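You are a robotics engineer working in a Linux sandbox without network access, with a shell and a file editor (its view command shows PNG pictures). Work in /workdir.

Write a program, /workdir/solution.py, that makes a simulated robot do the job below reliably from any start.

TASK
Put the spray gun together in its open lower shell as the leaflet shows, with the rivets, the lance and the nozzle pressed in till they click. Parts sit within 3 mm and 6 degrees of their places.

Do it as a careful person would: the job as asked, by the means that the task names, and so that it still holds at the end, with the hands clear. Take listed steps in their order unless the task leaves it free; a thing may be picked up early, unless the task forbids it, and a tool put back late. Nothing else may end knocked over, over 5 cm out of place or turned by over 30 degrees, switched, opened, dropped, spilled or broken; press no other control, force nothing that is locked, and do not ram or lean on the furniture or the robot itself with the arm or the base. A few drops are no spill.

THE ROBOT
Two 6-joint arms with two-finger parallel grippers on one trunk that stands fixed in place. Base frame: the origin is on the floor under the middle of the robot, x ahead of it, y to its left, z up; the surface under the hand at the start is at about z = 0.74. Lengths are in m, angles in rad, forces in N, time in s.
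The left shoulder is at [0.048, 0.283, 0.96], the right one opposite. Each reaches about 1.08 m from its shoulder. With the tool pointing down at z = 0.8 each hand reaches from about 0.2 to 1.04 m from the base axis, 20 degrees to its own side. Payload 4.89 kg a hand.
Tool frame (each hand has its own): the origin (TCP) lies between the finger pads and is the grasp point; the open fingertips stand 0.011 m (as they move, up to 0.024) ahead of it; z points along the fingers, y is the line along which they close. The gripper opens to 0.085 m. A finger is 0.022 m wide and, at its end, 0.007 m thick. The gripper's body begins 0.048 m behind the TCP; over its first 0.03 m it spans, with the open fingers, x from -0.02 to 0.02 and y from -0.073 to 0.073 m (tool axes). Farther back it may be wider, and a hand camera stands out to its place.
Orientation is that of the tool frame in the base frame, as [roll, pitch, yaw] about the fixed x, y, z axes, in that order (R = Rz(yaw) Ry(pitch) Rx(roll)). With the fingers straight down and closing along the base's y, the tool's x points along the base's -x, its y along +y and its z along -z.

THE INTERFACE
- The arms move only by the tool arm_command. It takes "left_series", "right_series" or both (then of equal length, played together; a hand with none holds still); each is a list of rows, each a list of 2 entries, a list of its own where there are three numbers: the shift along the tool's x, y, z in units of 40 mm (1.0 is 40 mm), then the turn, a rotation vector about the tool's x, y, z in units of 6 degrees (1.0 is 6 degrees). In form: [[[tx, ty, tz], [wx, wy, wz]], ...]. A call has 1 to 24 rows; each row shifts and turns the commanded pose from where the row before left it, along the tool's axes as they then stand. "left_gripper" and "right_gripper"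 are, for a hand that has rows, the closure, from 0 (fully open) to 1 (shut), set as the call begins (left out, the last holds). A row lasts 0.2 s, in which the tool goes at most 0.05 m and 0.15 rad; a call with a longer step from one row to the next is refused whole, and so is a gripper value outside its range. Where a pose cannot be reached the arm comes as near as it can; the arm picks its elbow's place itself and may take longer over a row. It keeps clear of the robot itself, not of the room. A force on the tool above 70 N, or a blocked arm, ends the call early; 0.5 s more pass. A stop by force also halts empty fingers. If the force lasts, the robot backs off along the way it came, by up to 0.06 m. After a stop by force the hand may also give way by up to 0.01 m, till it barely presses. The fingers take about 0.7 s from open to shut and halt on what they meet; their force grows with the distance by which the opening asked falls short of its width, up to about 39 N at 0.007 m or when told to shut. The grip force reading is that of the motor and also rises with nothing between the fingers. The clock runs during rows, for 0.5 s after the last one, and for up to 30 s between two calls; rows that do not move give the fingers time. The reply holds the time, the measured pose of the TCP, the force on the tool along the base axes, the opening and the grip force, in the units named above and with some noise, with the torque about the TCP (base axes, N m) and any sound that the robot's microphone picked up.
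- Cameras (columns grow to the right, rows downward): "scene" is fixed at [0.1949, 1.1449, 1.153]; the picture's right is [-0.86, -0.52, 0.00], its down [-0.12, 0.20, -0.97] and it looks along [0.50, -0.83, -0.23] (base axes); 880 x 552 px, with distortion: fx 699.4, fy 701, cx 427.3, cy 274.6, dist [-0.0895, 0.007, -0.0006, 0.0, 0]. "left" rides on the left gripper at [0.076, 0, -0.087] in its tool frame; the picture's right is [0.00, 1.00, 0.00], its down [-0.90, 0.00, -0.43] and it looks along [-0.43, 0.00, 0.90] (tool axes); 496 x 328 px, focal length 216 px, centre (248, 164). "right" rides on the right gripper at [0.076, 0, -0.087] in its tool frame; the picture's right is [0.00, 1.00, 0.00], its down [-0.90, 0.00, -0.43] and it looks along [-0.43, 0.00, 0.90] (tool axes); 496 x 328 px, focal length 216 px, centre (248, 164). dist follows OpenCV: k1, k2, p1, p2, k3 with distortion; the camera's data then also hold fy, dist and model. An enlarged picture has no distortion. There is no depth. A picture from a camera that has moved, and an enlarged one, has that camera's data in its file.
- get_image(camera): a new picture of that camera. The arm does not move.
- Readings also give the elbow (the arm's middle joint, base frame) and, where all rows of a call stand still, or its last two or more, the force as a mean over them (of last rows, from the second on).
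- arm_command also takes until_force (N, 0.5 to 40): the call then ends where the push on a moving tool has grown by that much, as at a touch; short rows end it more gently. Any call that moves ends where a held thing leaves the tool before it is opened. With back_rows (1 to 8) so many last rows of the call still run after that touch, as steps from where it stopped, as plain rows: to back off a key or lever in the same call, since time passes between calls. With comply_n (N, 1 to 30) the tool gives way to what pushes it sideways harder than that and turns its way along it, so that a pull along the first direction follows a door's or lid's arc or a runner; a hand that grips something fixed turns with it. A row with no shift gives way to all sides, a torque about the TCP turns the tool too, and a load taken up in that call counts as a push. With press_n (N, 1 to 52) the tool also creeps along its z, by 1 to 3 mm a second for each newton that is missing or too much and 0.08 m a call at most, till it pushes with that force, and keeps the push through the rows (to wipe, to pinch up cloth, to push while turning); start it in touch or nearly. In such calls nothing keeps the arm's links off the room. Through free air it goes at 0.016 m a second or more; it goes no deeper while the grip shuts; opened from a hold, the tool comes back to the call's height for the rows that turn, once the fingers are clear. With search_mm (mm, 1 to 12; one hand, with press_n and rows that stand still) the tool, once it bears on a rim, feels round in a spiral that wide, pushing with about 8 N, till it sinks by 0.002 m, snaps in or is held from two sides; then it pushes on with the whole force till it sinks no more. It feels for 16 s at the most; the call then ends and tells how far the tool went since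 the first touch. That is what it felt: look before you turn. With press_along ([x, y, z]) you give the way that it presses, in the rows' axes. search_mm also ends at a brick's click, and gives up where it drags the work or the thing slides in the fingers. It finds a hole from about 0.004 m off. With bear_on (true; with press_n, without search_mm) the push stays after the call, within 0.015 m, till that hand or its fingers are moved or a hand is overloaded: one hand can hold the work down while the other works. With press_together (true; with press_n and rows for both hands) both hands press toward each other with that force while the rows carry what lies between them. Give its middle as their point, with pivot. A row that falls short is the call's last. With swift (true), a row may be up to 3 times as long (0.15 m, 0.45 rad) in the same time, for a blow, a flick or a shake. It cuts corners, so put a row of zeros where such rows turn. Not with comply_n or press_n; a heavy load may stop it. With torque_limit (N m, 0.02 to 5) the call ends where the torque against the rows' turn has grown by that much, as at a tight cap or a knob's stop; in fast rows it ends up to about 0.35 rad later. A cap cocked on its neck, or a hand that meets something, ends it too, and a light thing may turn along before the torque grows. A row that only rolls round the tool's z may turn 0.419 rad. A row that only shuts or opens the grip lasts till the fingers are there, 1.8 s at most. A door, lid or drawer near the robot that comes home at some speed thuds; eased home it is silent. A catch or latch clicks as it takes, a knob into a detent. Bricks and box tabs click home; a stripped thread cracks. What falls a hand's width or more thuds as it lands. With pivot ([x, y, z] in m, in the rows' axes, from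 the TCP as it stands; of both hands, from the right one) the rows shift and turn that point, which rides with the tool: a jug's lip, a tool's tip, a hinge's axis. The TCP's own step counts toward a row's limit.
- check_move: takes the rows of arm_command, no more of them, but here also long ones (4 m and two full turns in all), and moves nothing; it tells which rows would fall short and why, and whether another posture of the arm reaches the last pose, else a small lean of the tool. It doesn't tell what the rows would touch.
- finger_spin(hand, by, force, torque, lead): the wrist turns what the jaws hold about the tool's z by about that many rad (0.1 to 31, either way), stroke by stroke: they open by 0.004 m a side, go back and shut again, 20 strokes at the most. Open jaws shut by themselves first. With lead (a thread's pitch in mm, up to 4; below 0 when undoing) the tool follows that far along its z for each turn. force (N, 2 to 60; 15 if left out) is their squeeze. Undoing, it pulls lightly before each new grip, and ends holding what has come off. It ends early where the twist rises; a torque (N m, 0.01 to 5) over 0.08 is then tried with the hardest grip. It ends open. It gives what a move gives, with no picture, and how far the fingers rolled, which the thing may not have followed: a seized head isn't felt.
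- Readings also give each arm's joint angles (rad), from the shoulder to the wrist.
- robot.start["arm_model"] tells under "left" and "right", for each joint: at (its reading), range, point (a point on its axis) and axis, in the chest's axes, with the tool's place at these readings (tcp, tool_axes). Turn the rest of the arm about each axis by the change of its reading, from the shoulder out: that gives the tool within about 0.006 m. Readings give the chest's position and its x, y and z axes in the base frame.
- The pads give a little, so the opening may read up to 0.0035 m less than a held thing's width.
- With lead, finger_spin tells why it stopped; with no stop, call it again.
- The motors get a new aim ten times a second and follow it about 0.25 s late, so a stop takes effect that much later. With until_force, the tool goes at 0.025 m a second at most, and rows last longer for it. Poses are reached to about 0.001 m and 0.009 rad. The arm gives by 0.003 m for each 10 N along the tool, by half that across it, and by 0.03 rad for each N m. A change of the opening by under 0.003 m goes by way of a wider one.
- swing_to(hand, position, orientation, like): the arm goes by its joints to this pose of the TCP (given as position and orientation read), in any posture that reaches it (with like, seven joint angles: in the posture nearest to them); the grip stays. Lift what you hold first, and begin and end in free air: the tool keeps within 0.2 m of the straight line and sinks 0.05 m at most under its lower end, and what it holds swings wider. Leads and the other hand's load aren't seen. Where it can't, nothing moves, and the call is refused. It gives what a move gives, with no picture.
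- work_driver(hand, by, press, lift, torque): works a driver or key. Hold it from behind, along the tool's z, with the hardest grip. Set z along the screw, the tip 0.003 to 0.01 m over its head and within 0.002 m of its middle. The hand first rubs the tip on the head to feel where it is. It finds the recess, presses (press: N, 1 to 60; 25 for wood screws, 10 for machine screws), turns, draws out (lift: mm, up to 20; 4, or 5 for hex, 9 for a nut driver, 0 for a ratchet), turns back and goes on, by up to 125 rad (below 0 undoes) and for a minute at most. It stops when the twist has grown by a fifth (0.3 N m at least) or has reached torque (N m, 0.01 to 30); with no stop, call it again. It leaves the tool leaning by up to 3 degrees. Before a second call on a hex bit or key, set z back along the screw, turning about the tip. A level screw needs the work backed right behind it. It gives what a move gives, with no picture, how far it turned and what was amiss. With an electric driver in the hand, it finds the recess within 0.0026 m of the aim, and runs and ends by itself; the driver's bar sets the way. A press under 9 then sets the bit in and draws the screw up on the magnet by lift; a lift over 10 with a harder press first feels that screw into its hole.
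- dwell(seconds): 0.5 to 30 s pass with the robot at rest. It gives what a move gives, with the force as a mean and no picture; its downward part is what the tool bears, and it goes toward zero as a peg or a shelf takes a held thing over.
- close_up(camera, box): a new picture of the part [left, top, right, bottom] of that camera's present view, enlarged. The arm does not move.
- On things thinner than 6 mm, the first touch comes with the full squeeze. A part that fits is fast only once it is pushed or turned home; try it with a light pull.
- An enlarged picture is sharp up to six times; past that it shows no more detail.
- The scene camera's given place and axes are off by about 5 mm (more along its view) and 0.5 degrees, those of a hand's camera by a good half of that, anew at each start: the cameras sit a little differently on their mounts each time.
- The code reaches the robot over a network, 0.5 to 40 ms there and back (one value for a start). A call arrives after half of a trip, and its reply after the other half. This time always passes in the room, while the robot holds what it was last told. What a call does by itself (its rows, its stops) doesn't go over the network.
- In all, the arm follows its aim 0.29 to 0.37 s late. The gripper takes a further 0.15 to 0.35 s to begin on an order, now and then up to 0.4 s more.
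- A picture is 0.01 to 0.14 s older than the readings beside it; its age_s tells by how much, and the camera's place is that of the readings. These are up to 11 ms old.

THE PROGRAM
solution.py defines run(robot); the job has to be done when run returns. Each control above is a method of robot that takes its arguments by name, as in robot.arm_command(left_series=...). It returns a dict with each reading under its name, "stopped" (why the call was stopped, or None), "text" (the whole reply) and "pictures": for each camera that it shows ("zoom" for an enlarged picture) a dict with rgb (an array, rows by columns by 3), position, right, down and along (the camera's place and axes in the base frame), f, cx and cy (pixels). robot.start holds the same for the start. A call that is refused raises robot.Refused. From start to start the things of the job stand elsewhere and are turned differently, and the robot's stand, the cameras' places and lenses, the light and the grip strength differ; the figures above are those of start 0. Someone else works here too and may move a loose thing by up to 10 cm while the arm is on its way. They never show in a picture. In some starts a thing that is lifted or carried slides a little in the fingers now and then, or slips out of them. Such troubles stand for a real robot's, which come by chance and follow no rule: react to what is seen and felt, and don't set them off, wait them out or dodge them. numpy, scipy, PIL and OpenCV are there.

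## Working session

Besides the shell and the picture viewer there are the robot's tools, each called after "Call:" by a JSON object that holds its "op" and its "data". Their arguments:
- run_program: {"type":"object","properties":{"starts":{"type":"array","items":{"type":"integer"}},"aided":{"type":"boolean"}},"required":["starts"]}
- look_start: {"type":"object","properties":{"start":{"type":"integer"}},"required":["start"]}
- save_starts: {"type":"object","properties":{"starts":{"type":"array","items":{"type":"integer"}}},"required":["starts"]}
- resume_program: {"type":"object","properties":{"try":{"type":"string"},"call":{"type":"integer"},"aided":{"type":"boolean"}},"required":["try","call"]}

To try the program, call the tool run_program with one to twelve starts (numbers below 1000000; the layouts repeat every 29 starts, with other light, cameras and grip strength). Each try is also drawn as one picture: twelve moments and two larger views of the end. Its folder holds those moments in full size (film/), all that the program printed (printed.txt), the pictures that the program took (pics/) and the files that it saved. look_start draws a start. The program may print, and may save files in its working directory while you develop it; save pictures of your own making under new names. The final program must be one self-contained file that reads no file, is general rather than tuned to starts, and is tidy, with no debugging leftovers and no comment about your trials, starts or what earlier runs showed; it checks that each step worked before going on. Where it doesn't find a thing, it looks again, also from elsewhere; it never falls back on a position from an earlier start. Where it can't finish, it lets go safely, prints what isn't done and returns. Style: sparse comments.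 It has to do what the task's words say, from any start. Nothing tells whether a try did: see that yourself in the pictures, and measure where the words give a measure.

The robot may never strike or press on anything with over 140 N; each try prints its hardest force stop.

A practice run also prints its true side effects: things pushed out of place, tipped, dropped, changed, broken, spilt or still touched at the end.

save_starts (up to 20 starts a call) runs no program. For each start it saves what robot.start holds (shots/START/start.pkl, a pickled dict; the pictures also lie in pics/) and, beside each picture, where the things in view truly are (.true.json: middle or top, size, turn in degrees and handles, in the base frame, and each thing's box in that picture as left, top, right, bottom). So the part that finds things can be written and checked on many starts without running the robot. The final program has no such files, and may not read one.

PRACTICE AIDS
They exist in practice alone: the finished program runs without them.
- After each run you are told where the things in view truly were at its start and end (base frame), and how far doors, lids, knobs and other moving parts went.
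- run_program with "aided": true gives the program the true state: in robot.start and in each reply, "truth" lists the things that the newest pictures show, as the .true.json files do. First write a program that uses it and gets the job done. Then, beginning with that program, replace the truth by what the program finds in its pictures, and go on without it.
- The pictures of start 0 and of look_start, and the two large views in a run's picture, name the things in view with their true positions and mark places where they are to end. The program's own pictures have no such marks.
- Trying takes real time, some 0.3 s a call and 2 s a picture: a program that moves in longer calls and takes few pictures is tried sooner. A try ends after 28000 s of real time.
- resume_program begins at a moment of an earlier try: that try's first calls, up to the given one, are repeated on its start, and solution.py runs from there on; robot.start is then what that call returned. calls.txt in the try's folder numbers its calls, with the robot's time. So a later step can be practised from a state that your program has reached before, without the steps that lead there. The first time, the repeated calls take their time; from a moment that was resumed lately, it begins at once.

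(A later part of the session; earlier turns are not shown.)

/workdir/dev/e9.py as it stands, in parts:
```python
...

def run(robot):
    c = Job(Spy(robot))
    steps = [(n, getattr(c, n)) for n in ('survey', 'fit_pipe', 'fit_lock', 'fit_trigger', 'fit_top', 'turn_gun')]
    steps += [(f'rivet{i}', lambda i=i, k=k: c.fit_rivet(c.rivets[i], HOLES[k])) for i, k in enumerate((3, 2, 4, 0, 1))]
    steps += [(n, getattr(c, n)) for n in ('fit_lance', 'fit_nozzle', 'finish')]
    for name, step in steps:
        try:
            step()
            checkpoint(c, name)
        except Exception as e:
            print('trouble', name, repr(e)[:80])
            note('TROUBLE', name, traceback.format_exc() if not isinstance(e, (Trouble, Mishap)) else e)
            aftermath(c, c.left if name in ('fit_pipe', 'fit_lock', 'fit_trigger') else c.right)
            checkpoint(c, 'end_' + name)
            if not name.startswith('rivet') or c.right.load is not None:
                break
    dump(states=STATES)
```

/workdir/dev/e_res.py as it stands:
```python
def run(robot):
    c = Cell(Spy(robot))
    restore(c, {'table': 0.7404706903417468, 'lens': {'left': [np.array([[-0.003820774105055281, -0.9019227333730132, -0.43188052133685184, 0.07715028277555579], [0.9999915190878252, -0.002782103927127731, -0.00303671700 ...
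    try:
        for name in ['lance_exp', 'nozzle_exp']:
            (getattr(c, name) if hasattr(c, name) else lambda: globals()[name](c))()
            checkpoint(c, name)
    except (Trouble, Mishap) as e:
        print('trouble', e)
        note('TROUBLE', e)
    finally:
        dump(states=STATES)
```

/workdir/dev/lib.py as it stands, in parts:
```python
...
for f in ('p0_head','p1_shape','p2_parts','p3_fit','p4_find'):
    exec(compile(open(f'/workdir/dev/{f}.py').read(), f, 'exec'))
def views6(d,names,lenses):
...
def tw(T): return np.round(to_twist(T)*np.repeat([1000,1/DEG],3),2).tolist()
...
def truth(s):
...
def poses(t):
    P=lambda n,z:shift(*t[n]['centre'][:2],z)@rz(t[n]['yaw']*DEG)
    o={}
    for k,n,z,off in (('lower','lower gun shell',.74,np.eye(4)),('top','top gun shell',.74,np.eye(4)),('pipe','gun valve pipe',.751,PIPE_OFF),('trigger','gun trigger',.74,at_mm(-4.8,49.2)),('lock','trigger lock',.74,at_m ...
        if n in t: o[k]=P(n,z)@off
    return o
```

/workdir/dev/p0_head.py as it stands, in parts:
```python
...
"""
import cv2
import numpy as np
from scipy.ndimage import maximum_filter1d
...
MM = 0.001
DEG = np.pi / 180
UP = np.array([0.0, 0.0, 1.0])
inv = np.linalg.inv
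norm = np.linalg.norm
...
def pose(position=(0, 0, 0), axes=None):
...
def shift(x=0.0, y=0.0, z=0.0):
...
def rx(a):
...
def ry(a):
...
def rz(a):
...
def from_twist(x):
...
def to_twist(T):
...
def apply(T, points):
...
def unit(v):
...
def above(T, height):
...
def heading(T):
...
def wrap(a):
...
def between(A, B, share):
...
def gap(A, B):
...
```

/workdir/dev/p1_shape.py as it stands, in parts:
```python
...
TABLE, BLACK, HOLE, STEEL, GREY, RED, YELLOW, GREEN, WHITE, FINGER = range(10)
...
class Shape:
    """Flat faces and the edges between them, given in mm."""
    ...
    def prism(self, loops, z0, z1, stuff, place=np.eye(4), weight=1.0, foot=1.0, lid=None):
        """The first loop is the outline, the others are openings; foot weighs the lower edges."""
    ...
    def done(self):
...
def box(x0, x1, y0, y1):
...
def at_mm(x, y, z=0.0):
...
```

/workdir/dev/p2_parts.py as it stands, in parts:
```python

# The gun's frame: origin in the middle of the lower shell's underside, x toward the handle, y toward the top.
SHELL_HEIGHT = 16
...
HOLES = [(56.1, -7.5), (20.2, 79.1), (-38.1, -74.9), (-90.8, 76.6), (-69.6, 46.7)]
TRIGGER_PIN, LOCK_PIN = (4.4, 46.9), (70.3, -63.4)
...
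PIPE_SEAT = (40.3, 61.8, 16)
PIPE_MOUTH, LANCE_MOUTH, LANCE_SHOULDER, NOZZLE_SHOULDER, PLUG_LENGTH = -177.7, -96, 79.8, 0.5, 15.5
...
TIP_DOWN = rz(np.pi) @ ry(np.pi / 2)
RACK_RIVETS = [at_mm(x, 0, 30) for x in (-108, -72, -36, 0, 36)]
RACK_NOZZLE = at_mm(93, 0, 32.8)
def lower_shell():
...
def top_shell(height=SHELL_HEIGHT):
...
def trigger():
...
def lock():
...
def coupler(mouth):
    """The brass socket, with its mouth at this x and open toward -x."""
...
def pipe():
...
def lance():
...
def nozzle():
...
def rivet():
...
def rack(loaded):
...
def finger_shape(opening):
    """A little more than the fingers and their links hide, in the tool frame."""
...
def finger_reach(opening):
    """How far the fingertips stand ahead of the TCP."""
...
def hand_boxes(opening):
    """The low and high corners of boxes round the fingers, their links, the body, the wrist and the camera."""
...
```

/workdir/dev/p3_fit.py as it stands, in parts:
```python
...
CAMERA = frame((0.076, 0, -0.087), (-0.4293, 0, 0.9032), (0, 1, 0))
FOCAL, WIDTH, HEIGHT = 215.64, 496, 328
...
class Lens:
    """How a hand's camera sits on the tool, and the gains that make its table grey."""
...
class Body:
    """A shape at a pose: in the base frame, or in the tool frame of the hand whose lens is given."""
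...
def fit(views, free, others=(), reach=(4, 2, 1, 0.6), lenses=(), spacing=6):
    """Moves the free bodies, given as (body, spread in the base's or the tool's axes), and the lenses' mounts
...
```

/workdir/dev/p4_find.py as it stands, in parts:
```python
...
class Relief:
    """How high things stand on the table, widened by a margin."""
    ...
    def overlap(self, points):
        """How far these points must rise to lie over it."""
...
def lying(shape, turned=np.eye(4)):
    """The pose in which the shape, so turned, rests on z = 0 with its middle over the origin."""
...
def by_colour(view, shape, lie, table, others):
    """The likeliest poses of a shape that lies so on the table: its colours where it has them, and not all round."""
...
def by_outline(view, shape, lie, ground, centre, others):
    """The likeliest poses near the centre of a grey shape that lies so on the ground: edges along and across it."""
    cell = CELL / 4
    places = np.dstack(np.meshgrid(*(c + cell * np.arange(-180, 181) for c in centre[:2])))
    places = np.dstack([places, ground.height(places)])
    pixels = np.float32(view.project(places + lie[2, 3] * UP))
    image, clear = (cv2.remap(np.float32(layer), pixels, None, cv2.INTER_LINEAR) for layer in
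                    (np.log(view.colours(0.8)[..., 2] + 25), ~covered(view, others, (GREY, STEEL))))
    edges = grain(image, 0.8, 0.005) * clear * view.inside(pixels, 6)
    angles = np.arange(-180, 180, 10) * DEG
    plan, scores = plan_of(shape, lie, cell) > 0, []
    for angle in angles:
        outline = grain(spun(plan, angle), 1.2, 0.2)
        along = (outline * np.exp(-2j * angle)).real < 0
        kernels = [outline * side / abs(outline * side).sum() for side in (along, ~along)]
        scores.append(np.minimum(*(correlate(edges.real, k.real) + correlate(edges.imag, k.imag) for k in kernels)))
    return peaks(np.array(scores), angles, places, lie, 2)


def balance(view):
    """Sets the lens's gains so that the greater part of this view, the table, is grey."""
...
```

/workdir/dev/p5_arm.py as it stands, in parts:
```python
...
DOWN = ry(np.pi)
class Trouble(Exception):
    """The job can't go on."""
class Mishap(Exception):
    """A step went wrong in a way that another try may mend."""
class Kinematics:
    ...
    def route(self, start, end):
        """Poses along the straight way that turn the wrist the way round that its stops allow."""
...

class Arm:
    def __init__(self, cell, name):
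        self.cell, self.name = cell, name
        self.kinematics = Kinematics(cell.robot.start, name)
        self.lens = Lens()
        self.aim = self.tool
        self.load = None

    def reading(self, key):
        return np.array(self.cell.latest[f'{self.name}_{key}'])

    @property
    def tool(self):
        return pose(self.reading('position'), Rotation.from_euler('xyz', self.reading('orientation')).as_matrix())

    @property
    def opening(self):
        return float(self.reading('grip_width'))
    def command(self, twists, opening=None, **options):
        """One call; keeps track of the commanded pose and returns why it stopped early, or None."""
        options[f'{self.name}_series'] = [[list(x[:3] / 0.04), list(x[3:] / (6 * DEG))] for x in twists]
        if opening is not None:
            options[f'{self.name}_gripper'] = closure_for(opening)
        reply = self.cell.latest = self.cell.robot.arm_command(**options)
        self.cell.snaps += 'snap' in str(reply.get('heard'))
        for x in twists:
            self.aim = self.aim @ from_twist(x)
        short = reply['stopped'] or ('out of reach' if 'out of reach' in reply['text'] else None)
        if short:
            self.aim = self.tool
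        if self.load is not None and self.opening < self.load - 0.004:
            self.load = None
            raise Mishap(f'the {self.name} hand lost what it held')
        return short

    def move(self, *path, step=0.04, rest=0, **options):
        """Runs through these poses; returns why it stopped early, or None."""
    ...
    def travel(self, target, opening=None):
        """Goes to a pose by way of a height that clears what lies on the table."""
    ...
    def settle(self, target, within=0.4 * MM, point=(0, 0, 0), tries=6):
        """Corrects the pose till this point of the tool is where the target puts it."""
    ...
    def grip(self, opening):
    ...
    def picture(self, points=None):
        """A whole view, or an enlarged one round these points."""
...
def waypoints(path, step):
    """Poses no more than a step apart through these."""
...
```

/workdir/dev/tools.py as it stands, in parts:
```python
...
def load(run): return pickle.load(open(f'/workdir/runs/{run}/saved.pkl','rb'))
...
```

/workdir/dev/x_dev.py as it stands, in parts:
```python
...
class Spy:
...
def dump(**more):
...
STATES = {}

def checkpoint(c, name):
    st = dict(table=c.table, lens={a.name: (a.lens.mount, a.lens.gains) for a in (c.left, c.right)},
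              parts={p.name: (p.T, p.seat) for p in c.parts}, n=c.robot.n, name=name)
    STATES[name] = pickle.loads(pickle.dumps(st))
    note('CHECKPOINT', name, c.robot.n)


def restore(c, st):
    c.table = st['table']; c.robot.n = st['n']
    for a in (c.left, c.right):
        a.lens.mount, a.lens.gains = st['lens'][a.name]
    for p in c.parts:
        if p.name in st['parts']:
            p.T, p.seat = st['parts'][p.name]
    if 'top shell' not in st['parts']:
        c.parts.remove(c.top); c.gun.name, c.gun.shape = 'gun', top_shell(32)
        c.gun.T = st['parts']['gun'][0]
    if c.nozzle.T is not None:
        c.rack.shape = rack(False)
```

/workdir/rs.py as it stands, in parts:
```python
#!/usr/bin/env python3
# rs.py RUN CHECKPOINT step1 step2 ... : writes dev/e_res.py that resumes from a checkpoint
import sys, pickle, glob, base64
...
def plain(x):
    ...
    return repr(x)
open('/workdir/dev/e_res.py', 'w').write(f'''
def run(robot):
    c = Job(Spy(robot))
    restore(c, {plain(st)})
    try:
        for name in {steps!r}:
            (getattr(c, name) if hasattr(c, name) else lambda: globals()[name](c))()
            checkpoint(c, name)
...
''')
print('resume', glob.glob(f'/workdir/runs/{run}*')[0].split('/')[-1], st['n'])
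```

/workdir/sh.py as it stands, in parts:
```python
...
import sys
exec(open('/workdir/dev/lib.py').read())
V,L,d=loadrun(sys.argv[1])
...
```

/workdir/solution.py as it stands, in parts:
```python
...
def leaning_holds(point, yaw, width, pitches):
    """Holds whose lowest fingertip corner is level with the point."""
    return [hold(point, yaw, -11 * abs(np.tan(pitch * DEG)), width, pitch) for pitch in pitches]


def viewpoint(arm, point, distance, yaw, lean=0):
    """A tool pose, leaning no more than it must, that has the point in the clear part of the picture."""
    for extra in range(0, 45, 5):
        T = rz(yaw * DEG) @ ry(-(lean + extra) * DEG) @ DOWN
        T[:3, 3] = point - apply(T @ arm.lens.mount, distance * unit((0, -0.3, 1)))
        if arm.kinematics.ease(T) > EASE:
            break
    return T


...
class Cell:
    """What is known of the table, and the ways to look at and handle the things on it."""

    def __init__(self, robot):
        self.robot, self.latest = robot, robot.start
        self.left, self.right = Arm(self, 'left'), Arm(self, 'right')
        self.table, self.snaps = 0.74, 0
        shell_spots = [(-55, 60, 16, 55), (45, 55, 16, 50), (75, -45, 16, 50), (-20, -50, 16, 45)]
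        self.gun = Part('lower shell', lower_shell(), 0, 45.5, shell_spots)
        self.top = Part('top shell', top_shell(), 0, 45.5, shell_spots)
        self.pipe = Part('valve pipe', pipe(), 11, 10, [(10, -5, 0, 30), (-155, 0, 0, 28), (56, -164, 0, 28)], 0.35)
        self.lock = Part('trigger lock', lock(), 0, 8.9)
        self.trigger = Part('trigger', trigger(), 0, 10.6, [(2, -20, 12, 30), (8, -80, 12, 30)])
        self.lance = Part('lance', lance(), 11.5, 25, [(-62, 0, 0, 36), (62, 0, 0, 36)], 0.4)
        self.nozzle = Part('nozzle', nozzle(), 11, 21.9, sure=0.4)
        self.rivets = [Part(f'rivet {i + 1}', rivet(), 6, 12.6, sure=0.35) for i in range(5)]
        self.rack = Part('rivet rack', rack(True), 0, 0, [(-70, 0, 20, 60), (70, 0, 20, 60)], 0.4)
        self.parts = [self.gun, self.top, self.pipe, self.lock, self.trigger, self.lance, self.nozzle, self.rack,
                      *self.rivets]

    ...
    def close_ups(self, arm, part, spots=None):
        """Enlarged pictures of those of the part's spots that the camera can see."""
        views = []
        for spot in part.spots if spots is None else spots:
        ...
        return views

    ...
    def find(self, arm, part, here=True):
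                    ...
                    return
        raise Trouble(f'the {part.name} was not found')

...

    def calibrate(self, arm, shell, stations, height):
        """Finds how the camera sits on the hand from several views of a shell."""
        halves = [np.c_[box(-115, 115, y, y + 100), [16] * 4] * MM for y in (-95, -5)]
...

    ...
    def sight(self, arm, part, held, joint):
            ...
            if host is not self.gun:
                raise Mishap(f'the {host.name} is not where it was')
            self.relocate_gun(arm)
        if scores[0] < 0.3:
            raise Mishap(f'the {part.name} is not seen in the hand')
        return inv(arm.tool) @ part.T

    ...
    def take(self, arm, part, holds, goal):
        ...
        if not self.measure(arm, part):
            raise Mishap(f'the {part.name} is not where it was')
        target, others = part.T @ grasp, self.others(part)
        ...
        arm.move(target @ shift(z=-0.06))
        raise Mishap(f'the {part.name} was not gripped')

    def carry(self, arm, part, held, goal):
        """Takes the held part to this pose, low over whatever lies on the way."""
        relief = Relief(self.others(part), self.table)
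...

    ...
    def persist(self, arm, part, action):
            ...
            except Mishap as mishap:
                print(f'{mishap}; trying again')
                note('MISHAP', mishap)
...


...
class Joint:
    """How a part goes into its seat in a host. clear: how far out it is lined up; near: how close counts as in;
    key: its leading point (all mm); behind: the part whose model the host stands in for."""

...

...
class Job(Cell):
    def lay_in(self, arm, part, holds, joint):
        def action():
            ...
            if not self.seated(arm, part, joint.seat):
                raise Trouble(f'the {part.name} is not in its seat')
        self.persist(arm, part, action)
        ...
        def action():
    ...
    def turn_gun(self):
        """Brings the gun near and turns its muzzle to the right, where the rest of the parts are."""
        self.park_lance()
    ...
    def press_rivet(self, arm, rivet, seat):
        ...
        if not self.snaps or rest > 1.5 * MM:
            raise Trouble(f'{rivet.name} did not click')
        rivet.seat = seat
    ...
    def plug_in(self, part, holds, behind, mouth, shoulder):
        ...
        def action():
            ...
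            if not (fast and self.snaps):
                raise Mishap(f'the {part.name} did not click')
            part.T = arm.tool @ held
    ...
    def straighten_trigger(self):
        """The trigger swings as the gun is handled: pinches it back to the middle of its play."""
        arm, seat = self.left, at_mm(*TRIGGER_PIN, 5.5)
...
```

```bash
cd /workdir && sed -i 's/return peaks(np.array(scores), angles, places, lie, 2)/return peaks(np.array(scores), angles, places, lie, 3)/' dev/p4_find.py && python3 - <<'E'
s=open('/workdir/dev/p5_arm.py').read()
s=s.replace('''class Arm:
    def __init__(self, cell, name):
        self.cell, self.name = cell, name
        self.kinematics = Kinematics(cell.robot.start, name)
        self.lens = Lens()
        self.aim = self.tool
        self.load = None
''','''class Arm:
    """aim: the commanded pose; load: the part in the hand, held: its pose in the tool frame, span: its width there."""

    def __init__(self, cell, name, park):
        self.cell, self.name, self.park = cell, name, pose(park) @ DOWN
        self.kinematics = Kinematics(cell.robot.start, name)
        self.lens = Lens()
        self.aim = self.tool
        self.load = self.held = self.span = None
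''')
s=s.replace('''        if self.load is not None and self.opening < self.load - 0.004:
            self.load = None
            raise Mishap(f'the {self.name} hand lost what it held')
        return short
''','''        if self.load:
            part = self.load
            part.T = self.tool @ self.held
            if self.opening < self.span - 0.004:
                self.load, self.span = part if self.opening > 0.002 else None, self.opening
                raise Mishap(f'the {part.name} slipped')
        return short
''')
open('/workdir/dev/p5_arm.py','w').write(s)
E
cat > dev/p6_cell.py <<'E'

# ---------------------------------------------------------------- the work cell

def spread(x, y, z, roll, pitch, yaw):
    return np.maximum([x * MM, y * MM, z * MM, roll * DEG, pitch * DEG, yaw * DEG], 1e-5)


FIXED = spread(0, 0, 0, 0, 0, 0)
FLAT = spread(10, 10, 0, 0, 0, 10)
FALLEN = spread(10, 10, 10, 5, 5, 10)
NUDGED = spread(2, 2, 0, 0, 0, 1)
SEATED = spread(3, 3, 0.1, 0.3, 0.3, 6)
IN_HAND = spread(1.5, 0.3, 1.5, 0.5, 3, 0.5)
NARROW = (4, 2, 1, 0.6, 0.6)
WIDE = (10, 5, 2.5, 1.2, 0.7)
WIDEST = (20, 12) + WIDE
EASE = 0.4
FRONT, BACK = 0.585, 0.955
DITHER = np.array([(0, 0), (0, 0), (0.7, 0.7), (-0.7, -0.7), (0.8, -0.8), (-0.8, 0.8), (0, 1.8), (0, -1.8)])


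class Hold:
    """A tool pose in a part's frame (mm, degrees). The fingers close on a width; their tips lie beyond the point
    by tip, and to the camera's side of it by aside."""

    def __init__(self, point, yaw, width, tip, pitch=0, aside=0):
        self.width = width * MM
        self.T = (at_mm(*point) @ rz(yaw * DEG) @ ry(-pitch * DEG) @ DOWN @ at_mm(aside, 0, tip)
                  @ shift(z=-finger_reach(self.width)))


def leaning(point, yaw, width, pitches):
    """Holds whose lowest fingertip corner is level with the point."""
    return [Hold(point, yaw, width, -11 * abs(np.tan(pitch * DEG)), pitch) for pitch in pitches]


def both_ways(point, yaw, width):
    return [hold for side in (0, 180) for hold in leaning(point, yaw + side, width, (0, 15, -15, 30, -30))]


def all_round(point, yaw, width, tip):
    """Holds from all round one line of closing, with the pads' middle or one of their corners on the point."""
    return [Hold(point, yaw + side, width, depth, pitch, aside) for aside, depth in ((0, tip), (7, 3.2), (-7, 3.2))
            for side in (0, 180) for pitch in range(-180, 180, 10)]


def ball(x, y, z, radius):
    return (np.array([x, y, z]) + radius * np.r_[np.eye(3), -np.eye(3)]) * MM


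class Part(Body):
    """holds: those by which its arm can fit it; spare: more that will do to shift it; turns: the ways it can lie;
    spots: what to enlarge; sure: the share of edges that proves it; seat: its pose in the gun, once it is in."""

    def __init__(self, name, shape, arm=None, holds=(), spare=(), turns=(np.eye(4),), spots=None, sure=0.5):
        super().__init__(shape, None)
        self.name, self.arm, self.holds, self.spare, self.sure = name, arm, list(holds), list(spare), sure
        self.lies = [lying(shape, turned) for turned in turns]
        self.spots = [shape.corners] if spots is None else [ball(*spot) for spot in spots]
        self.seat = self.taken_from = None
        self.doubtful = False


class Joint:
    """How a part goes into its seat in a host. clear: how far out it is lined up; near: how close counts as in;
    key: its leading point (all mm); behind: the part whose model the host stands in for."""

    def __init__(self, host, seat, clear, spots=None, host_spots=None, key=(0, 0, 0), near=2.5, force=6,
                 way=(0, 0, -1), behind=None):
        self.host, self.seat, self.spots, self.host_spots = host, seat, spots, host_spots
        self.clear, self.near, self.key = clear * MM, near * MM, np.array(key) * MM
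        self.force, self.way, self.behind = force, np.array(way), behind


def viewpoint(arm, point, distance, yaw=0, lean=0):
    """A tool pose, leaning no more than it must, that has the point in the clear part of the picture."""
    for extra in range(0, 45, 5):
        T = rz(yaw * DEG) @ ry(-(lean + extra) * DEG) @ DOWN
        T[:3, 3] = point - apply(T @ arm.lens.mount, distance * unit((0, -0.3, 1)))
        if arm.kinematics.ease(T) > EASE:
            break
    return T


def effort(A, B):
    distance, angle = gap(A, B)
    return distance + 0.06 * angle


class Cell:
    """What is known of the table, and the ways to look at and handle the things on it."""

    def __init__(self, robot):
        self.robot, self.latest = robot, robot.start
        self.table, self.snaps = 0.74, 0
        left = self.left = Arm(self, 'left', (0.56, 0.36, 0.98))
        right = self.right = Arm(self, 'right', (0.58, -0.36, 0.98))
        quarters = [(-55, 60, 16, 55), (45, 55, 16, 50), (75, -45, 16, 50), (-20, -50, 16, 45)]
        self.gun = Part('lower shell', lower_shell(), left, leaning((71.5, -24, 5), 102.4, 45.5, (0, 10, 18, 25, 32)),
                        spots=quarters)
        self.top = Part('top shell', top_shell(), right, leaning((63.6, 12, 3), 102.4, 45.5, (0, 10, 18, 25)),
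                        both_ways((63.6, 12, 3), 102.4, 45.5), spots=quarters)
        self.pipe = Part('valve pipe', pipe(), left, leaning((19, 0, 1), 0, 23, (25, 30, 35)),
                         [Hold((3, 0, 1), yaw, 23, 0) for yaw in (0, 180)] + both_ways((-58, 0, -7), 0, 10.2),
                         spots=[(10, -5, 0, 30), (-155, 0, 0, 28), (56, -164, 0, 28)], sure=0.35)
        self.lock = Part('trigger lock', lock(), left,
                         leaning((-20, 0, 11), 180, 8.9, (0, -10, -20)) + leaning((-20, 0, 11), 0, 8.9, (0, 10, 20)),
                         both_ways((-15.3, 0, 6), 90, 44) + all_round((-15.3, 0, 17), 90, 44, 3), (np.eye(4), rx(np.pi / 2)))
        self.trigger = Part('trigger', trigger(), left, leaning((4.8, -45, 11), 100.9, 10.6, (0, 10, 18, 25)),
                            both_ways((4.8, -45, 11), 100.9, 10.6) + both_ways((10.3, -74, 11), 97.4, 10.6),
                            spots=[(2, -20, 12, 30), (8, -80, 12, 30)])
        self.lance = Part('lance', lance(), right, [Hold((28, 0, 0), 180, 26.4, 7)], both_ways((0, 0, -7), 0, 26.4),
                          spots=[(-62, 0, 0, 36), (62, 0, 0, 36)], sure=0.4)
        self.nozzle = Part('nozzle', nozzle(), right, [Hold((-10.5, 0, 0), 180, 21.9, 6)],
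                           all_round((-7, 0, 0), 0, 21.9, 6) + all_round((0, 0, 0), 90, 32.2, 6),
                           (np.eye(4), ry(-np.pi / 2)), sure=0.4)
        by_head = [Hold((-3, 0, 0), 180, 12.6, 4, lean - 90) for lean in (0, 8, 15, 22)]
        by_head += [Hold((-2.5, 0, 0), 180, 12.6, 3.2, lean - 90, 7) for lean in (32, 37, 42)]
        spare = all_round((-2.5, 0, 0), 0, 12.6, 4) + all_round((10, 0, 1), 90, 31.9, 2)
        self.rivets = [Part(f'rivet {i + 1}', rivet(), right, by_head, spare, (ry(8.3 * DEG), TIP_DOWN, ry(-np.pi / 2)),
                            sure=0.35) for i in range(5)]
        self.rack = Part('rivet rack', rack(True), right, spots=[(-70, 0, 20, 60), (70, 0, 20, 60)], sure=0.4)
        self.parts = [self.top, self.pipe, self.lock, self.trigger, self.lance, self.nozzle, *self.rivets, self.rack,
                      self.gun]

    def others(self, *but):
        for part in self.parts:
            if part.seat is not None:
                part.T = self.gun.T @ part.seat
        return [part for part in self.parts if part.T is not None and part not in but]

    def make_way(self, arm):
        """Parks the other arm, unless it holds something."""
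        other = self.right if arm is self.left else self.left
        if not other.load and gap(other.aim, other.park)[0] > 0.03:
            other.travel(other.park)

    # -------- seeing

    def close_ups(self, arm, part, spots=None):
        """Enlarged pictures of those of the part's spots that the camera can see."""
        views = []
        for spot in part.spots if spots is None else spots:
            points = apply(part.T, spot)
            seen = apply(inv(arm.tool @ arm.lens.mount), points)
            if ((abs(seen[:, :2]) * FOCAL < seen[:, 2:] * [WIDTH / 2, HEIGHT / 2]).all(1)).any():
                views.append(arm.picture(points))
        return views

    def best_fit(self, views, part, trials, needed):
        """Fits the part from each (pose, freedom, reach) and takes the best pose, if that is good enough."""
        others = [other for other in self.others(part) if part is not self.gun or other.seat is None]
        fits = []
        for T, freedom, reach in trials:
            body = Body(part.shape, T)
            fits.append((fit(views, [(body, freedom)], others, reach)[0] - 0.05 * (freedom is FALLEN), body.T))
        score, T = max(fits, key=lambda entry: entry[0], default=(0, None))
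        note('fit', part.name, [round(float(f[0]), 2) for f in fits], T is not None and fmt(T), T is not None and part.T is not None and tw(inv(part.T) @ T))
        if score > needed:
            part.T = T
        return score > needed

    def measure(self, arm, part, freedom=FLAT):
        """Refits the part from where the arm stands."""
        trials = [(part.T, freedom, reach) for reach in (NARROW, WIDE)]
        part.doubtful = not self.best_fit(self.close_ups(arm, part), part, trials, part.sure)
        if part.doubtful:
            raise Mishap(f'the {part.name} is not where it was')

    def guesses(self, arm, part):
        """Likely poses on the table from a whole picture, in groups that lie close together."""
        view, others, groups = arm.picture(), [other for other in self.others(part) if not other.doubtful], []
        found = [entry for lie in part.lies for entry in by_colour(view, part.shape, lie, self.table, others)]
        note('guesses', part.name, [(round(s, 2), fmt(T)) for s, T in found])
        for likeness, T in sorted(found, key=lambda entry: -entry[0]):
            if likeness > 0.3:
                if not groups or norm(apply(T, part.shape.middle) - apply(groups[-1][0], part.shape.middle)) > 0.02:
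                    groups.append([])
                groups[-1].append(T)
        return groups

    def find(self, arm, part):
        """Finds a part that lies flat on the table, from here or else from elsewhere."""
        for group in self.guesses(arm, part):
            middle = apply(group[0], part.shape.middle)
            view = arm.picture(middle + 1.1 * (apply(group[0], part.shape.corners) - middle))
            if self.best_fit([view], part, [(T, FLAT, WIDE) for T in group], part.sure):
                return
        self.search(arm, part)

    def inspect(self, arm, part, poses):
        """Looks at a place from two sides and fits the part there: as posed, on the table and on top of things."""
        middle, radius = apply(poses[0], part.shape.middle), norm(np.ptp(part.shape.corners, axis=0)) / 2
        views, trials = [], []
        for side in (-0.06, 0.06):
            arm.travel(viewpoint(arm, middle, 0.17 + 0.7 * radius) @ shift(y=side), opening=0.085)
            views.append(arm.picture(middle + ball(0, 0, 0, 20 + radius / MM)))
        ground = Relief(self.others(part), self.table)
        for T in poses:
            dots = apply(T, part.shape.dots)
            lifts = [0] if part in (self.gun, self.rack) else [0, self.table - dots[:, 2].min(), ground.overlap(dots)]
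            for lift in [lift for i, lift in enumerate(lifts) if all(abs(lift - other) > 0.002 for other in lifts[:i])]:
                trials += [(above(T, lift), FLAT, reach) for reach in (NARROW, WIDEST)]
                trials += [(above(T, lift), FALLEN, reach) for reach in (WIDE, WIDEST) if len(lifts) > 1]
        return self.best_fit(views, part, trials, part.sure + 0.1)

    def rivet_guesses(self, arm, rivet, point):
        view, others = arm.picture(point + ball(0, 0, 0, 55)), self.others(rivet)
        ground, found = Relief(others, self.table), Part(rivet.name, rivet.shape)
        trials = [(T, FLAT, NARROW) for lie in rivet.lies for _, T in by_outline(view, rivet.shape, lie, ground, point, others)]
        return [[found.T]] if self.best_fit([view], found, trials, 0.45) else []

    def search(self, arm, part):
        """Finds a part again: where it last was, where it was taken from, or else further and further from there."""
        self.make_way(arm)
        last = arm.tool[:3, 3] if part.T is None else part.middle
        haunts = [T for T in (part.T, part.taken_from) if T is not None and norm((apply(T, part.shape.middle) - last)[:2]) < 0.04]
        found = bool(haunts) and self.inspect(arm, part, haunts)
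        small = part in self.rivets
        step, distance = ((0.075, 0.11), 0.22) if small else ((0.14, 0.2), 0.36)
        points = [np.array([x, y, self.table]) for x in last[0] + step[0] * np.arange(-5, 6) if 0.56 < x < 1.02
                  for y in last[1] + step[1] * np.arange(-4, 5) if -0.55 < y < 0.6]
        for point in sorted(points, key=lambda point: norm(point - last)):
            station = viewpoint(arm, point, distance)
            parked = (self.right if arm is self.left else self.left).tool
            if not found and arm.kinematics.ease(station) > 0.2 and abs((station - parked)[1, 3]) > 0.2:
                arm.travel(station, opening=0.085)
                groups = self.rivet_guesses(arm, part, point) if small else self.guesses(arm, part)
                found = any(self.inspect(arm, part, group) for group in groups[:2])
        if not found:
            raise Trouble(f'the {part.name} was not found')
        part.doubtful = False

    def calibrate(self, arm, shell, stations, height):
        """Finds how the camera sits on the hand from several views of a shell."""
        halves = [np.c_[box(-115, 115, y, y + 100), [16] * 4] * MM for y in (-95, -5)]
        arm.lens.mount, groups = CAMERA.copy(), []
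        for yaw, lean in stations:
            arm.travel(viewpoint(arm, shell.middle, 0.26, yaw, lean))
            groups.append([arm.picture(apply(shell.T, half)) for half in halves])
        others = self.others(shell)
        fit(sum(groups, []), [(shell, spread(10, 10, height, 0, 0, 5))], others, WIDE + (0.6,), [arm.lens])
        scores = [fit(group, [(shell, FIXED)], others, (0.7,))[0] for group in groups]
        note('calibrate', arm.name, np.round(scores, 2), fmt(shell.T), tw(inv(CAMERA) @ arm.lens.mount))
        if min(scores) < 0.55:
            arm.lens.mount = CAMERA.copy()
            raise Mishap(f'the views of the {shell.name} do not agree')

    def sight(self, arm, joint):
        """Measures the held part and its host in the same pictures."""
        part, host, old = arm.load, joint.host, joint.host.T
        views = self.close_ups(arm, part, joint.spots) + self.close_ups(arm, host, joint.host_spots)
        others = self.others(part, host, joint.behind)
        for reach, slack in ((NARROW, 1), (WIDE, 4)):
            held, host.T = Body(part.shape, arm.held, arm.lens), old
            scores = fit(views, [(held, IN_HAND * [slack, 1, slack, 1, slack, 1]), (host, NUDGED * slack)], others, reach)
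            note('sight', part.name, np.round(scores, 2), 'in hand', tw(held.T @ inv(arm.held)), 'host', tw(inv(old) @ host.T))
            if min(scores) > 0.45:
                break
        if scores[0] > 0.3:
            arm.held = inv(arm.tool) @ views[0].tool @ held.T
            part.T = arm.tool @ arm.held
        if scores[1] < 0.45:
            host.T, self.gun.doubtful = old, True
            raise Mishap(f'the {host.name} is not where it was')
        if scores[0] <= 0.3:
            raise Mishap(f'the {part.name} is not seen in the hand')

    def lies_in(self, part, seat):
        miss = norm(part.middle - apply(self.gun.T @ seat, part.shape.middle))
        return miss < 3 * MM and gap(self.gun.T @ seat, part.T)[1] < (30 if part in self.rivets else 4) * DEG

    def check_seat(self, arm, part, seat):
        """Makes sure that the part lies in this seat in the gun."""
        part.seat, part.T = None, self.gun.T @ seat
        views = self.close_ups(arm, part) + [arm.picture(apply(self.gun.T, self.gun.shape.corners))]
        scores = fit(views, [(part, SEATED), (self.gun, NUDGED)], self.others(part, self.gun), NARROW)
        note('seated', part.name, np.round(scores, 2), tw(inv(self.gun.T @ seat) @ part.T))
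        part.doubtful = scores[0] < part.sure or not self.lies_in(part, seat)
        if part.doubtful:
            self.gun.doubtful = scores[1] < 0.3
            raise Mishap(f'the {part.name} is not in its seat')
        part.seat = inv(self.gun.T) @ part.T

    # -------- handling

    def room(self, tool, opening, dots):
        """How near the hand comes to these points, the table, or the leaflet and chart that lean behind it."""
        boxes = hand_boxes(opening)
        p = apply(inv(tool), np.reshape(dots, (-1, 3)))[:, None]
        near = norm(np.maximum(np.maximum(boxes[..., 0] - p, p - boxes[..., 1]), 0), axis=2).min(initial=1)
        x, _, z = apply(tool, np.array([boxes[:, (0, 1, 2), k] for k in np.ndindex(2, 2, 2)])).T - [[[0]], [[0]], [[self.table]]]
        return min(near, z.min() + 0.001, (BACK + 0.55 * z - x)[4:].min() + 0.01)

    def flaw(self, arm, hold, T, dots=()):
        """0 if the arm has ample reach and room for this hold on a part at this pose; over 1 if too little."""
        tool = T @ hold.T
        if tool[2, 2] > -np.cos(58 * DEG):
            return 99
        cramped = max(0.002 - self.room(tool, hold.width + 0.008, dots), 0) / 0.0015
        if cramped > 3:
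            return cramped
        ease = min(arm.kinematics.ease(tool @ shift(z=-back)) for back in (0, 0.06))
        return cramped + max(EASE - ease, 0) / 0.2

    def clutter(self, *but):
        return np.concatenate([part.dots for part in self.others(*but)])

    def choose(self, part, goal):
        """The first of the part's holds that suits both here and at the goal, or else the least bad."""
        dots = self.clutter(part)
        flaws = [self.flaw(part.arm, hold, part.T, dots) + self.flaw(part.arm, hold, goal) for hold in part.holds]
        note('choose', part.name, np.round(flaws, 2))
        return part.holds[int(np.argmin(flaws))]

    def take(self, arm, part, hold):
        """Grips the part where it lies."""
        self.make_way(arm)
        part.seat = None
        arm.travel(part.T @ hold.T @ shift(z=-0.085), opening=0.085)
        self.measure(arm, part)
        target, dots = part.T @ hold.T, self.clutter(part)
        for opening in hold.width + np.array([0.016, 0.012, 0.008]):
            if self.room(target, opening, dots) > 0.0018:
                break
        part.doubtful, part.taken_from = True, part.T
        arm.move(target @ shift(z=-0.03), step=0.02, opening=opening, rest=3)
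        arm.settle(target @ shift(z=-0.03), 1.2 * MM, tries=2)
        if arm.move(arm.aim @ shift(z=0.03), step=0.005, until_force=5, rest=3):
            arm.move(above(arm.aim, 0.001), rest=2)
        if gap(arm.tool, target)[0] < 0.003:
            arm.grip(0)
            if abs(arm.opening - hold.width) < 0.003:
                off = to_twist(inv(arm.tool) @ target)
                note('off', tw(from_twist(off)))
                arm.load, arm.held, arm.span = part, from_twist(off * [1, 0, 1, 0, 1, 0]) @ inv(hold.T), arm.opening
                return
            arm.grip(opening)
        arm.move(target @ shift(z=-0.06))
        raise Mishap(f'the {part.name} was not gripped')

    def carry(self, arm, goal):
        """Takes the held part to this pose, low over whatever lies on the way."""
        part = arm.load
        relief = Relief(self.others(part), self.table + 0.012, 0.01)
        points = np.r_[apply(arm.held, part.shape.dots), finger_shape(arm.span).dots]
        margin = np.outer(0.007 + 0.11 * norm(points, axis=1), UP)
        stops = waypoints([arm.aim, *arm.kinematics.route(arm.aim, goal @ inv(arm.held))], 0.015)
        lifts = maximum_filter1d([max(relief.overlap(apply(T, points) - margin), 0) for T in stops], 3)
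        note('carry', part.name, np.round(lifts * 1000).astype(int).tolist())
        if lifts[0] > 0.003 and arm.move(above(stops[0], lifts[0]), step=0.005, until_force=15):
            raise Mishap(f'the {part.name} is caught')
        arm.reach(*map(above, stops[1:], lifts[1:]), stops[-1], step=0.02)

    def release(self, arm):
        arm.grip(arm.opening + 0.008)
        arm.move(arm.aim @ shift(z=-0.025), step=0.008)
        arm.move(arm.aim @ shift(z=-0.05), step=0.02, opening=0.085, rest=4)

    def set_down(self, arm, place):
        ground = Relief(self.others(arm.load), self.table)
        height = max(ground.overlap(apply(place, arm.load.shape.dots)), 0) + 0.007
        self.carry(arm, above(place, height))
        arm.move(above(arm.aim, -height - 0.004), step=0.003, until_force=3)
        self.release(arm)

    def put_aside(self, part, avoid=()):
        """Lays the part right way up at the nearest free place where its own arm can take it to fit it."""
        dots, ground = self.clutter(part), Relief([*self.others(part), *avoid], self.table, 0.025)
        arms = sorted((self.left, self.right), key=lambda arm: arm is not part.arm)
        ways = [(self.flaw(arm, hold, part.T, dots) + 0.3 * k + (1 + (part.T @ hold.T)[2, 2]), arm, hold)
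                for k, arm in enumerate(arms) for hold in part.spare + part.holds]
        ways = sorted((way for way in ways if way[0] < 1.6), key=lambda way: way[0])
        side = 1 if part.arm is self.left else -1
        places = [shift(x, side * y, self.table) @ rz(yaw) @ part.lies[0] for x in np.arange(0.6, 0.92, 0.02)
                  for y in np.arange(0.04, 0.36, 0.03) for yaw in np.arange(-180, 180, 15) * DEG]
        for place in sorted(places, key=lambda place: effort(part.T, place)) if ways else ():
            x, y, _ = (points := apply(place, part.shape.dots)).T
            if (FRONT < x.min() and x.max() < BACK and y.min() > -0.39 and ground.height(points).max() < self.table + MM
                    and any(self.flaw(part.arm, hold, place, dots) == 0 for hold in part.holds)):
                for _, arm, hold in ways:
                    if self.flaw(arm, hold, place, dots) < 0.5:
                        note('aside', part.name, arm.name, fmt(place), fmt(part.T @ hold.T), fmt(place @ hold.T))
                        self.take(arm, part, hold)
                        self.set_down(arm, place)
                        part.T = place
                        return self.measure(arm, part)
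        note('no place aside', part.name, len(ways))

    def make_ready(self, part):
        dots = self.clutter(part)
        if min(self.flaw(part.arm, hold, part.T, dots) for hold in part.holds) > 1:
            self.put_aside(part)

    def insert(self, arm, joint):
        """Brings the held part in line with its seat and leads it in."""
        host = joint.host
        outside = shift(*-joint.way * joint.clear) @ joint.seat
        self.carry(arm, host.T @ outside)
        for across in DITHER:
            for _ in range(3):
                self.sight(arm, joint)
                hover = host.T @ at_mm(*np.insert(across, abs(joint.way).argmax(), 0)) @ outside
                miss, twist = gap(arm.load.T, hover)
                if miss < 3 * MM and twist < 2 * DEG:
                    break
                self.carry(arm, hover)
            arm.settle(hover @ inv(arm.held), 0.5 * MM, apply(arm.held, joint.key))
            stroke = host.T[:3, :3] @ joint.way * (joint.clear + 0.002)
            arm.move(shift(*stroke) @ arm.aim, step=0.003, until_force=joint.force, rest=2)
            rest = (host.T @ joint.seat - arm.load.T)[:3, 3] @ unit(stroke)
            note('in', arm.load.name, round(rest * 1000, 1), tw(inv(host.T @ joint.seat) @ arm.load.T))
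            if rest < joint.near:
                return
            arm.move(hover @ inv(arm.held), step=0.005, rest=3)
        raise Mishap(f'the {arm.load.name} does not go in')

    def let_go(self):
        """Puts back what the hands hold, and lifts them clear."""
        for arm in (self.right, self.left):
            if arm.load is self.gun:
                self.release(arm)
            elif arm.load:
                self.set_down(arm, arm.load.taken_from)
            elif arm.aim[2, 3] < self.table + 0.1:
                arm.move(above(arm.aim, 0.04), step=0.01)

    def persist(self, action):
        """Runs a step; after a mishap it empties the hands, finds what is in doubt and begins the step anew."""
        for attempt in range(8):
            try:
                if attempt:
                    self.let_go()
                    for part in self.parts:
                        if part.doubtful:
                            self.search(self.arm_near(part), part)
                return action()
            except Mishap as mishap:
                print(f'{mishap}; trying again')
                note('MISHAP', mishap)
        raise Trouble('too much went wrong')

    def arm_near(self, part):
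        return part.arm if abs(part.middle[1]) < 0.12 else self.left if part.middle[1] > 0 else self.right
E
cat > dev/p7_job.py <<'E'


# ---------------------------------------------------------------- the job

GUN_PLACE = (0.745, 0.05)


class Job(Cell):
    def __init__(self, robot):
        super().__init__(robot)
        gun = self.gun
        self.joints = {
            self.pipe: Joint(gun, at_mm(*PIPE_SEAT), 22, [ball(5, -10, 0, 35), ball(56, -164, 0, 25)],
                             [ball(40, 55, 16, 45), ball(80, -55, 16, 45)]),
            self.lock: Joint(gun, at_mm(*LOCK_PIN, 5.5), 27, None, [ball(75, -60, 16, 45)]),
            self.trigger: Joint(gun, at_mm(*TRIGGER_PIN, 5.5), 27, None, [ball(0, 50, 16, 50), ball(10, -60, 16, 55)]),
            self.top: Joint(gun, at_mm(0, 0, SHELL_HEIGHT), 17, None, [])}

    def survey_right(self):
        arm = self.right
        self.make_way(arm)
        arm.travel(shift(0.77, -0.2, 1.06) @ DOWN, opening=0.085)
        balance(arm.picture())
        self.find(arm, self.top)
        self.find(arm, self.rack)
        self.calibrate(arm, self.top, [(70, 12), (15, 30), (-45, 15), (0, 0)], 3)
        self.table = self.rack.T[2, 3] = self.top.T[2, 3]
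        self.measure(arm, self.rack)
        self.rack.shape = rack(False)
        self.nozzle.T = self.rack.T @ RACK_NOZZLE
        for part, place in zip(self.rivets, RACK_RIVETS):
            part.T = pose((self.rack.T @ place)[:3, 3]) @ TIP_DOWN

    def survey_left(self):
        arm = self.left
        self.make_way(arm)
        arm.travel(shift(0.76, 0.05, 1.06) @ DOWN, opening=0.085)
        balance(arm.picture())
        self.find(arm, self.gun)
        self.find(arm, self.lance)
        self.calibrate(arm, self.gun, [(20, 15), (-30, 32), (-20, 0), (-85, 15)], 0.2)
        self.gun.T[2, 3] = self.table
        arm.travel(shift(0.74, 0.27, 1.06) @ DOWN)
        for part in (self.pipe, self.trigger, self.lock):
            self.find(arm, part)

    # -------- sliding the gun

    def sweep(self, start, goal):
        """The bodies that the gun and its pipe cover on the way."""
        poses = [between(start, goal, share) for share in np.linspace(0.2, 1, 5 + int(8 * gap(start, goal)[1]))]
        return ([Body(self.gun.shape, T) for T in poses] +
                [Body(self.pipe.shape, T @ at_mm(*PIPE_SEAT)) for T in (poses[-1:] if self.pipe.seat is None else poses)])

    def in_the_way(self, bodies):
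        ground = Relief(bodies, self.table, 0.008)
        return [part for part in self.others(self.gun) if part.seat is None and ground.overlap(part.dots) > 0.004]

    def clear_away(self, bodies):
        circle = self.sweep(*(shift(*GUN_PLACE, self.table) @ rz(yaw * DEG) for yaw in (-95, 90)))
        for part in self.in_the_way(bodies):
            if part.holds:
                self.put_aside(part, bodies + circle)

    def slide_gun(self, goal):
        arm, gun = self.left, self.gun
        self.clear_away(self.sweep(gun.T, goal))
        self.take(arm, gun, self.choose(gun, goal))
        start = arm.tool @ arm.held
        arm.reach(*(between(start, goal, k / 20) @ inv(arm.held) for k in range(1, 21)), step=0.008)
        gun.T = goal
        self.release(arm)
        self.measure(arm, gun)

    def bring_gun_near(self):
        """Slides the shell no further than it takes for the arms to reach the seats in it."""
        def within_reach(T, limit):
            return all(any(self.flaw(part.arm, hold, T @ joint.seat) <= limit for hold in part.holds)
                       for part, joint in self.joints.items() if part.seat is None)

        def cost(T):
            way = self.sweep(start, T)
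            far = max(body.dots[:, 0].max() for body in way) > max(self.gun.dots[:, 0].max(), BACK) + 0.003
            return effort(start, T) + far + sum(0.2 if part.holds else 1 for part in self.in_the_way(way))

        start = self.gun.T
        if not within_reach(start, 0.4):
            goals = [shift(x, y, self.table) @ rz(yaw * DEG) for x in np.arange(0.72, 0.9, 0.015)
                     for y in np.arange(-0.01, 0.12, 0.02) for yaw in range(-100, -40, 10)]
            goals = filter(lambda T: within_reach(T, 0), sorted(goals, key=lambda T: effort(start, T)))
            self.slide_gun(min(islice(goals, 40), key=cost))

    def turn_gun(self):
        """Brings the gun near and turns its muzzle to the right, where the rest of the parts are."""
        near, turned = (shift(*GUN_PLACE, self.table) @ rz(yaw * DEG) for yaw in (-95, 90))
        if heading(self.gun.T) < 0:
            self.slide_gun(near)
        if effort(self.gun.T, turned) > 0.025:
            self.slide_gun(turned)

    # -------- the steps

    def lay_in(self, part, joint):
        arm = part.arm
        if not self.lies_in(part, joint.seat):
            self.make_ready(part)
            self.take(arm, part, self.choose(part, self.gun.T @ joint.seat))
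            self.insert(arm, joint)
            self.release(arm)
            self.check_seat(arm, part, joint.seat)
        part.seat = inv(self.gun.T) @ part.T

    def fit_inside(self, part):
        self.bring_gun_near()
        self.lay_in(part, self.joints[part])

    def fit_top(self):
        arm, gun, top = self.right, self.gun, self.top
        self.bring_gun_near()
        self.make_way(arm)
        arm.travel(gun.T @ self.choose(top, gun.T).T @ shift(z=-0.1), opening=0.085)
        if top.taken_from is None:
            self.measure(arm, gun)
        self.lay_in(top, self.joints[top])
        self.parts.remove(top)
        gun.name, gun.shape = 'gun', top_shell(2 * SHELL_HEIGHT)

    def fit_rivet(self, rivet, hole):
        arm = self.right
        self.turn_gun()
        seat = at_mm(*hole, 2 * SHELL_HEIGHT) @ rz(-heading(self.gun.T)) @ TIP_DOWN
        self.lay_in(rivet, Joint(self.gun, above(seat, 0.002), 28, [ball(10, 0, 0, 18)],
                                 [ball(*hole, 32, 12), ball(*hole, 32, 70)], key=(26, 0, 0), near=12, force=3))
        home = pose(apply(self.gun.T @ seat, (-5.9 * MM, 0, 0))) @ DOWN @ shift(z=-finger_reach(0))
        self.snaps = 0
        arm.travel(above(home, 0.035), opening=0)
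        arm.reach(above(home, 0.012), step=0.008)
        for force in (12, 25):
            arm.move(above(home, -0.004 - force * 0.0005), step=0.002, until_force=force)
            proud = arm.tool[2, 3] - home[2, 3]
            note('pressed', round(proud * 1000, 1), self.snaps)
            if self.snaps:
                break
        arm.move(above(home, 0.02), step=0.005)
        arm.reach(above(home, 0.06), opening=0.085)
        if abs(proud) > (1.5 if self.snaps else 0.7) * MM:
            rivet.seat, rivet.doubtful, self.gun.doubtful = None, True, True
            raise Mishap(f'{rivet.name} did not click')
        rivet.seat = seat

    def plug_in(self, part, behind, mouth, shoulder):
        """While the left hand holds the gun, pushes a part into the coupler whose mouth is at this x of the part
        behind it, and tries it with a pull."""
        arm, gun, seat = self.right, self.gun, behind.seat @ at_mm(mouth - shoulder, 0)
        if self.lies_in(part, seat):
            part.seat = inv(gun.T) @ part.T
            return
        if not self.left.load:
            if part is self.lance:
                self.turn_gun()
            if part.middle[1] > gun.middle[1] - 0.17:
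                self.put_aside(part, [Body(Shape().prism([box(-400, 400, -170, 400)], 0, 30, TABLE).done(), pose(gun.T[:3, 3]))])
            self.make_ready(part)
            self.take(self.left, gun, Hold((-27, 63, 8), 180, 51.5, -3, 15))
        socket = Part('coupler', coupler(0).done(), spots=[(12, 0, 0, 18)])
        socket.T, tip = gun.T @ behind.seat @ at_mm(mouth, 0), shoulder + PLUG_LENGTH
        joint = Joint(socket, at_mm(-shoulder, 0), PLUG_LENGTH + 5, [ball(tip - 12, 0, 0, 18), ball(max(tip - 65, -5), 0, 0, 25)],
                      key=(tip, 0, 0), near=5, way=(1, 0, 0), behind=behind)
        self.take(arm, part, part.holds[0])
        self.snaps = 0
        self.insert(arm, joint)
        home, inward = socket.T @ joint.seat @ inv(arm.held), socket.T[:3, 0]
        for depth in (0.005, 0.009, 0.014, 0.02):
            if not self.snaps:
                arm.move(shift(*inward * depth) @ home, step=0.002, until_force=20, rest=1)
        arm.move(home, step=0.003, rest=2)
        fast = arm.move(shift(*inward * -0.025) @ home, step=0.002, until_force=4 if self.snaps else 10)
        note('pulled', fast is not None, self.snaps, tw(inv(socket.T @ joint.seat) @ part.T))
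        if not fast:
            raise Mishap(f'the {part.name} did not click')
        self.release(arm)
        self.measure(arm, part, NUDGED)
        part.seat = inv(gun.T) @ part.T
        note('seat', fmt(part.seat))

    def straighten_trigger(self):
        """The trigger swings as the gun is handled: pinches it back to the middle of its play."""
        arm, gun, seat = self.left, self.gun, self.joints[self.trigger].seat
        grasp = seat @ Hold((10.3, -74, 9), -82.6, 10.6, 0).T
        self.let_go()
        self.make_way(arm)
        for _ in range(4):
            arm.travel(gun.T @ grasp @ shift(z=-0.085), opening=0.085)
            self.measure(arm, gun)
            self.measure(arm, self.trigger, SEATED)
            note('trigger', fmt(inv(gun.T) @ self.trigger.T))
            self.trigger.seat = inv(gun.T) @ self.trigger.T
            if abs(heading(self.trigger.seat)) < 0.8 * DEG:
                return
            target = gun.T @ grasp
            arm.move(target @ shift(z=-0.03), step=0.02, opening=0.032, rest=3)
            if not arm.move(target, step=0.005, until_force=5, rest=3):
                arm.settle(target)
                arm.grip(0.009)
            self.release(arm)
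            self.trigger.seat = seat

    def steps(self):
        return [('finding the top shell and the rack', self.survey_right),
                ('finding the other parts', self.survey_left),
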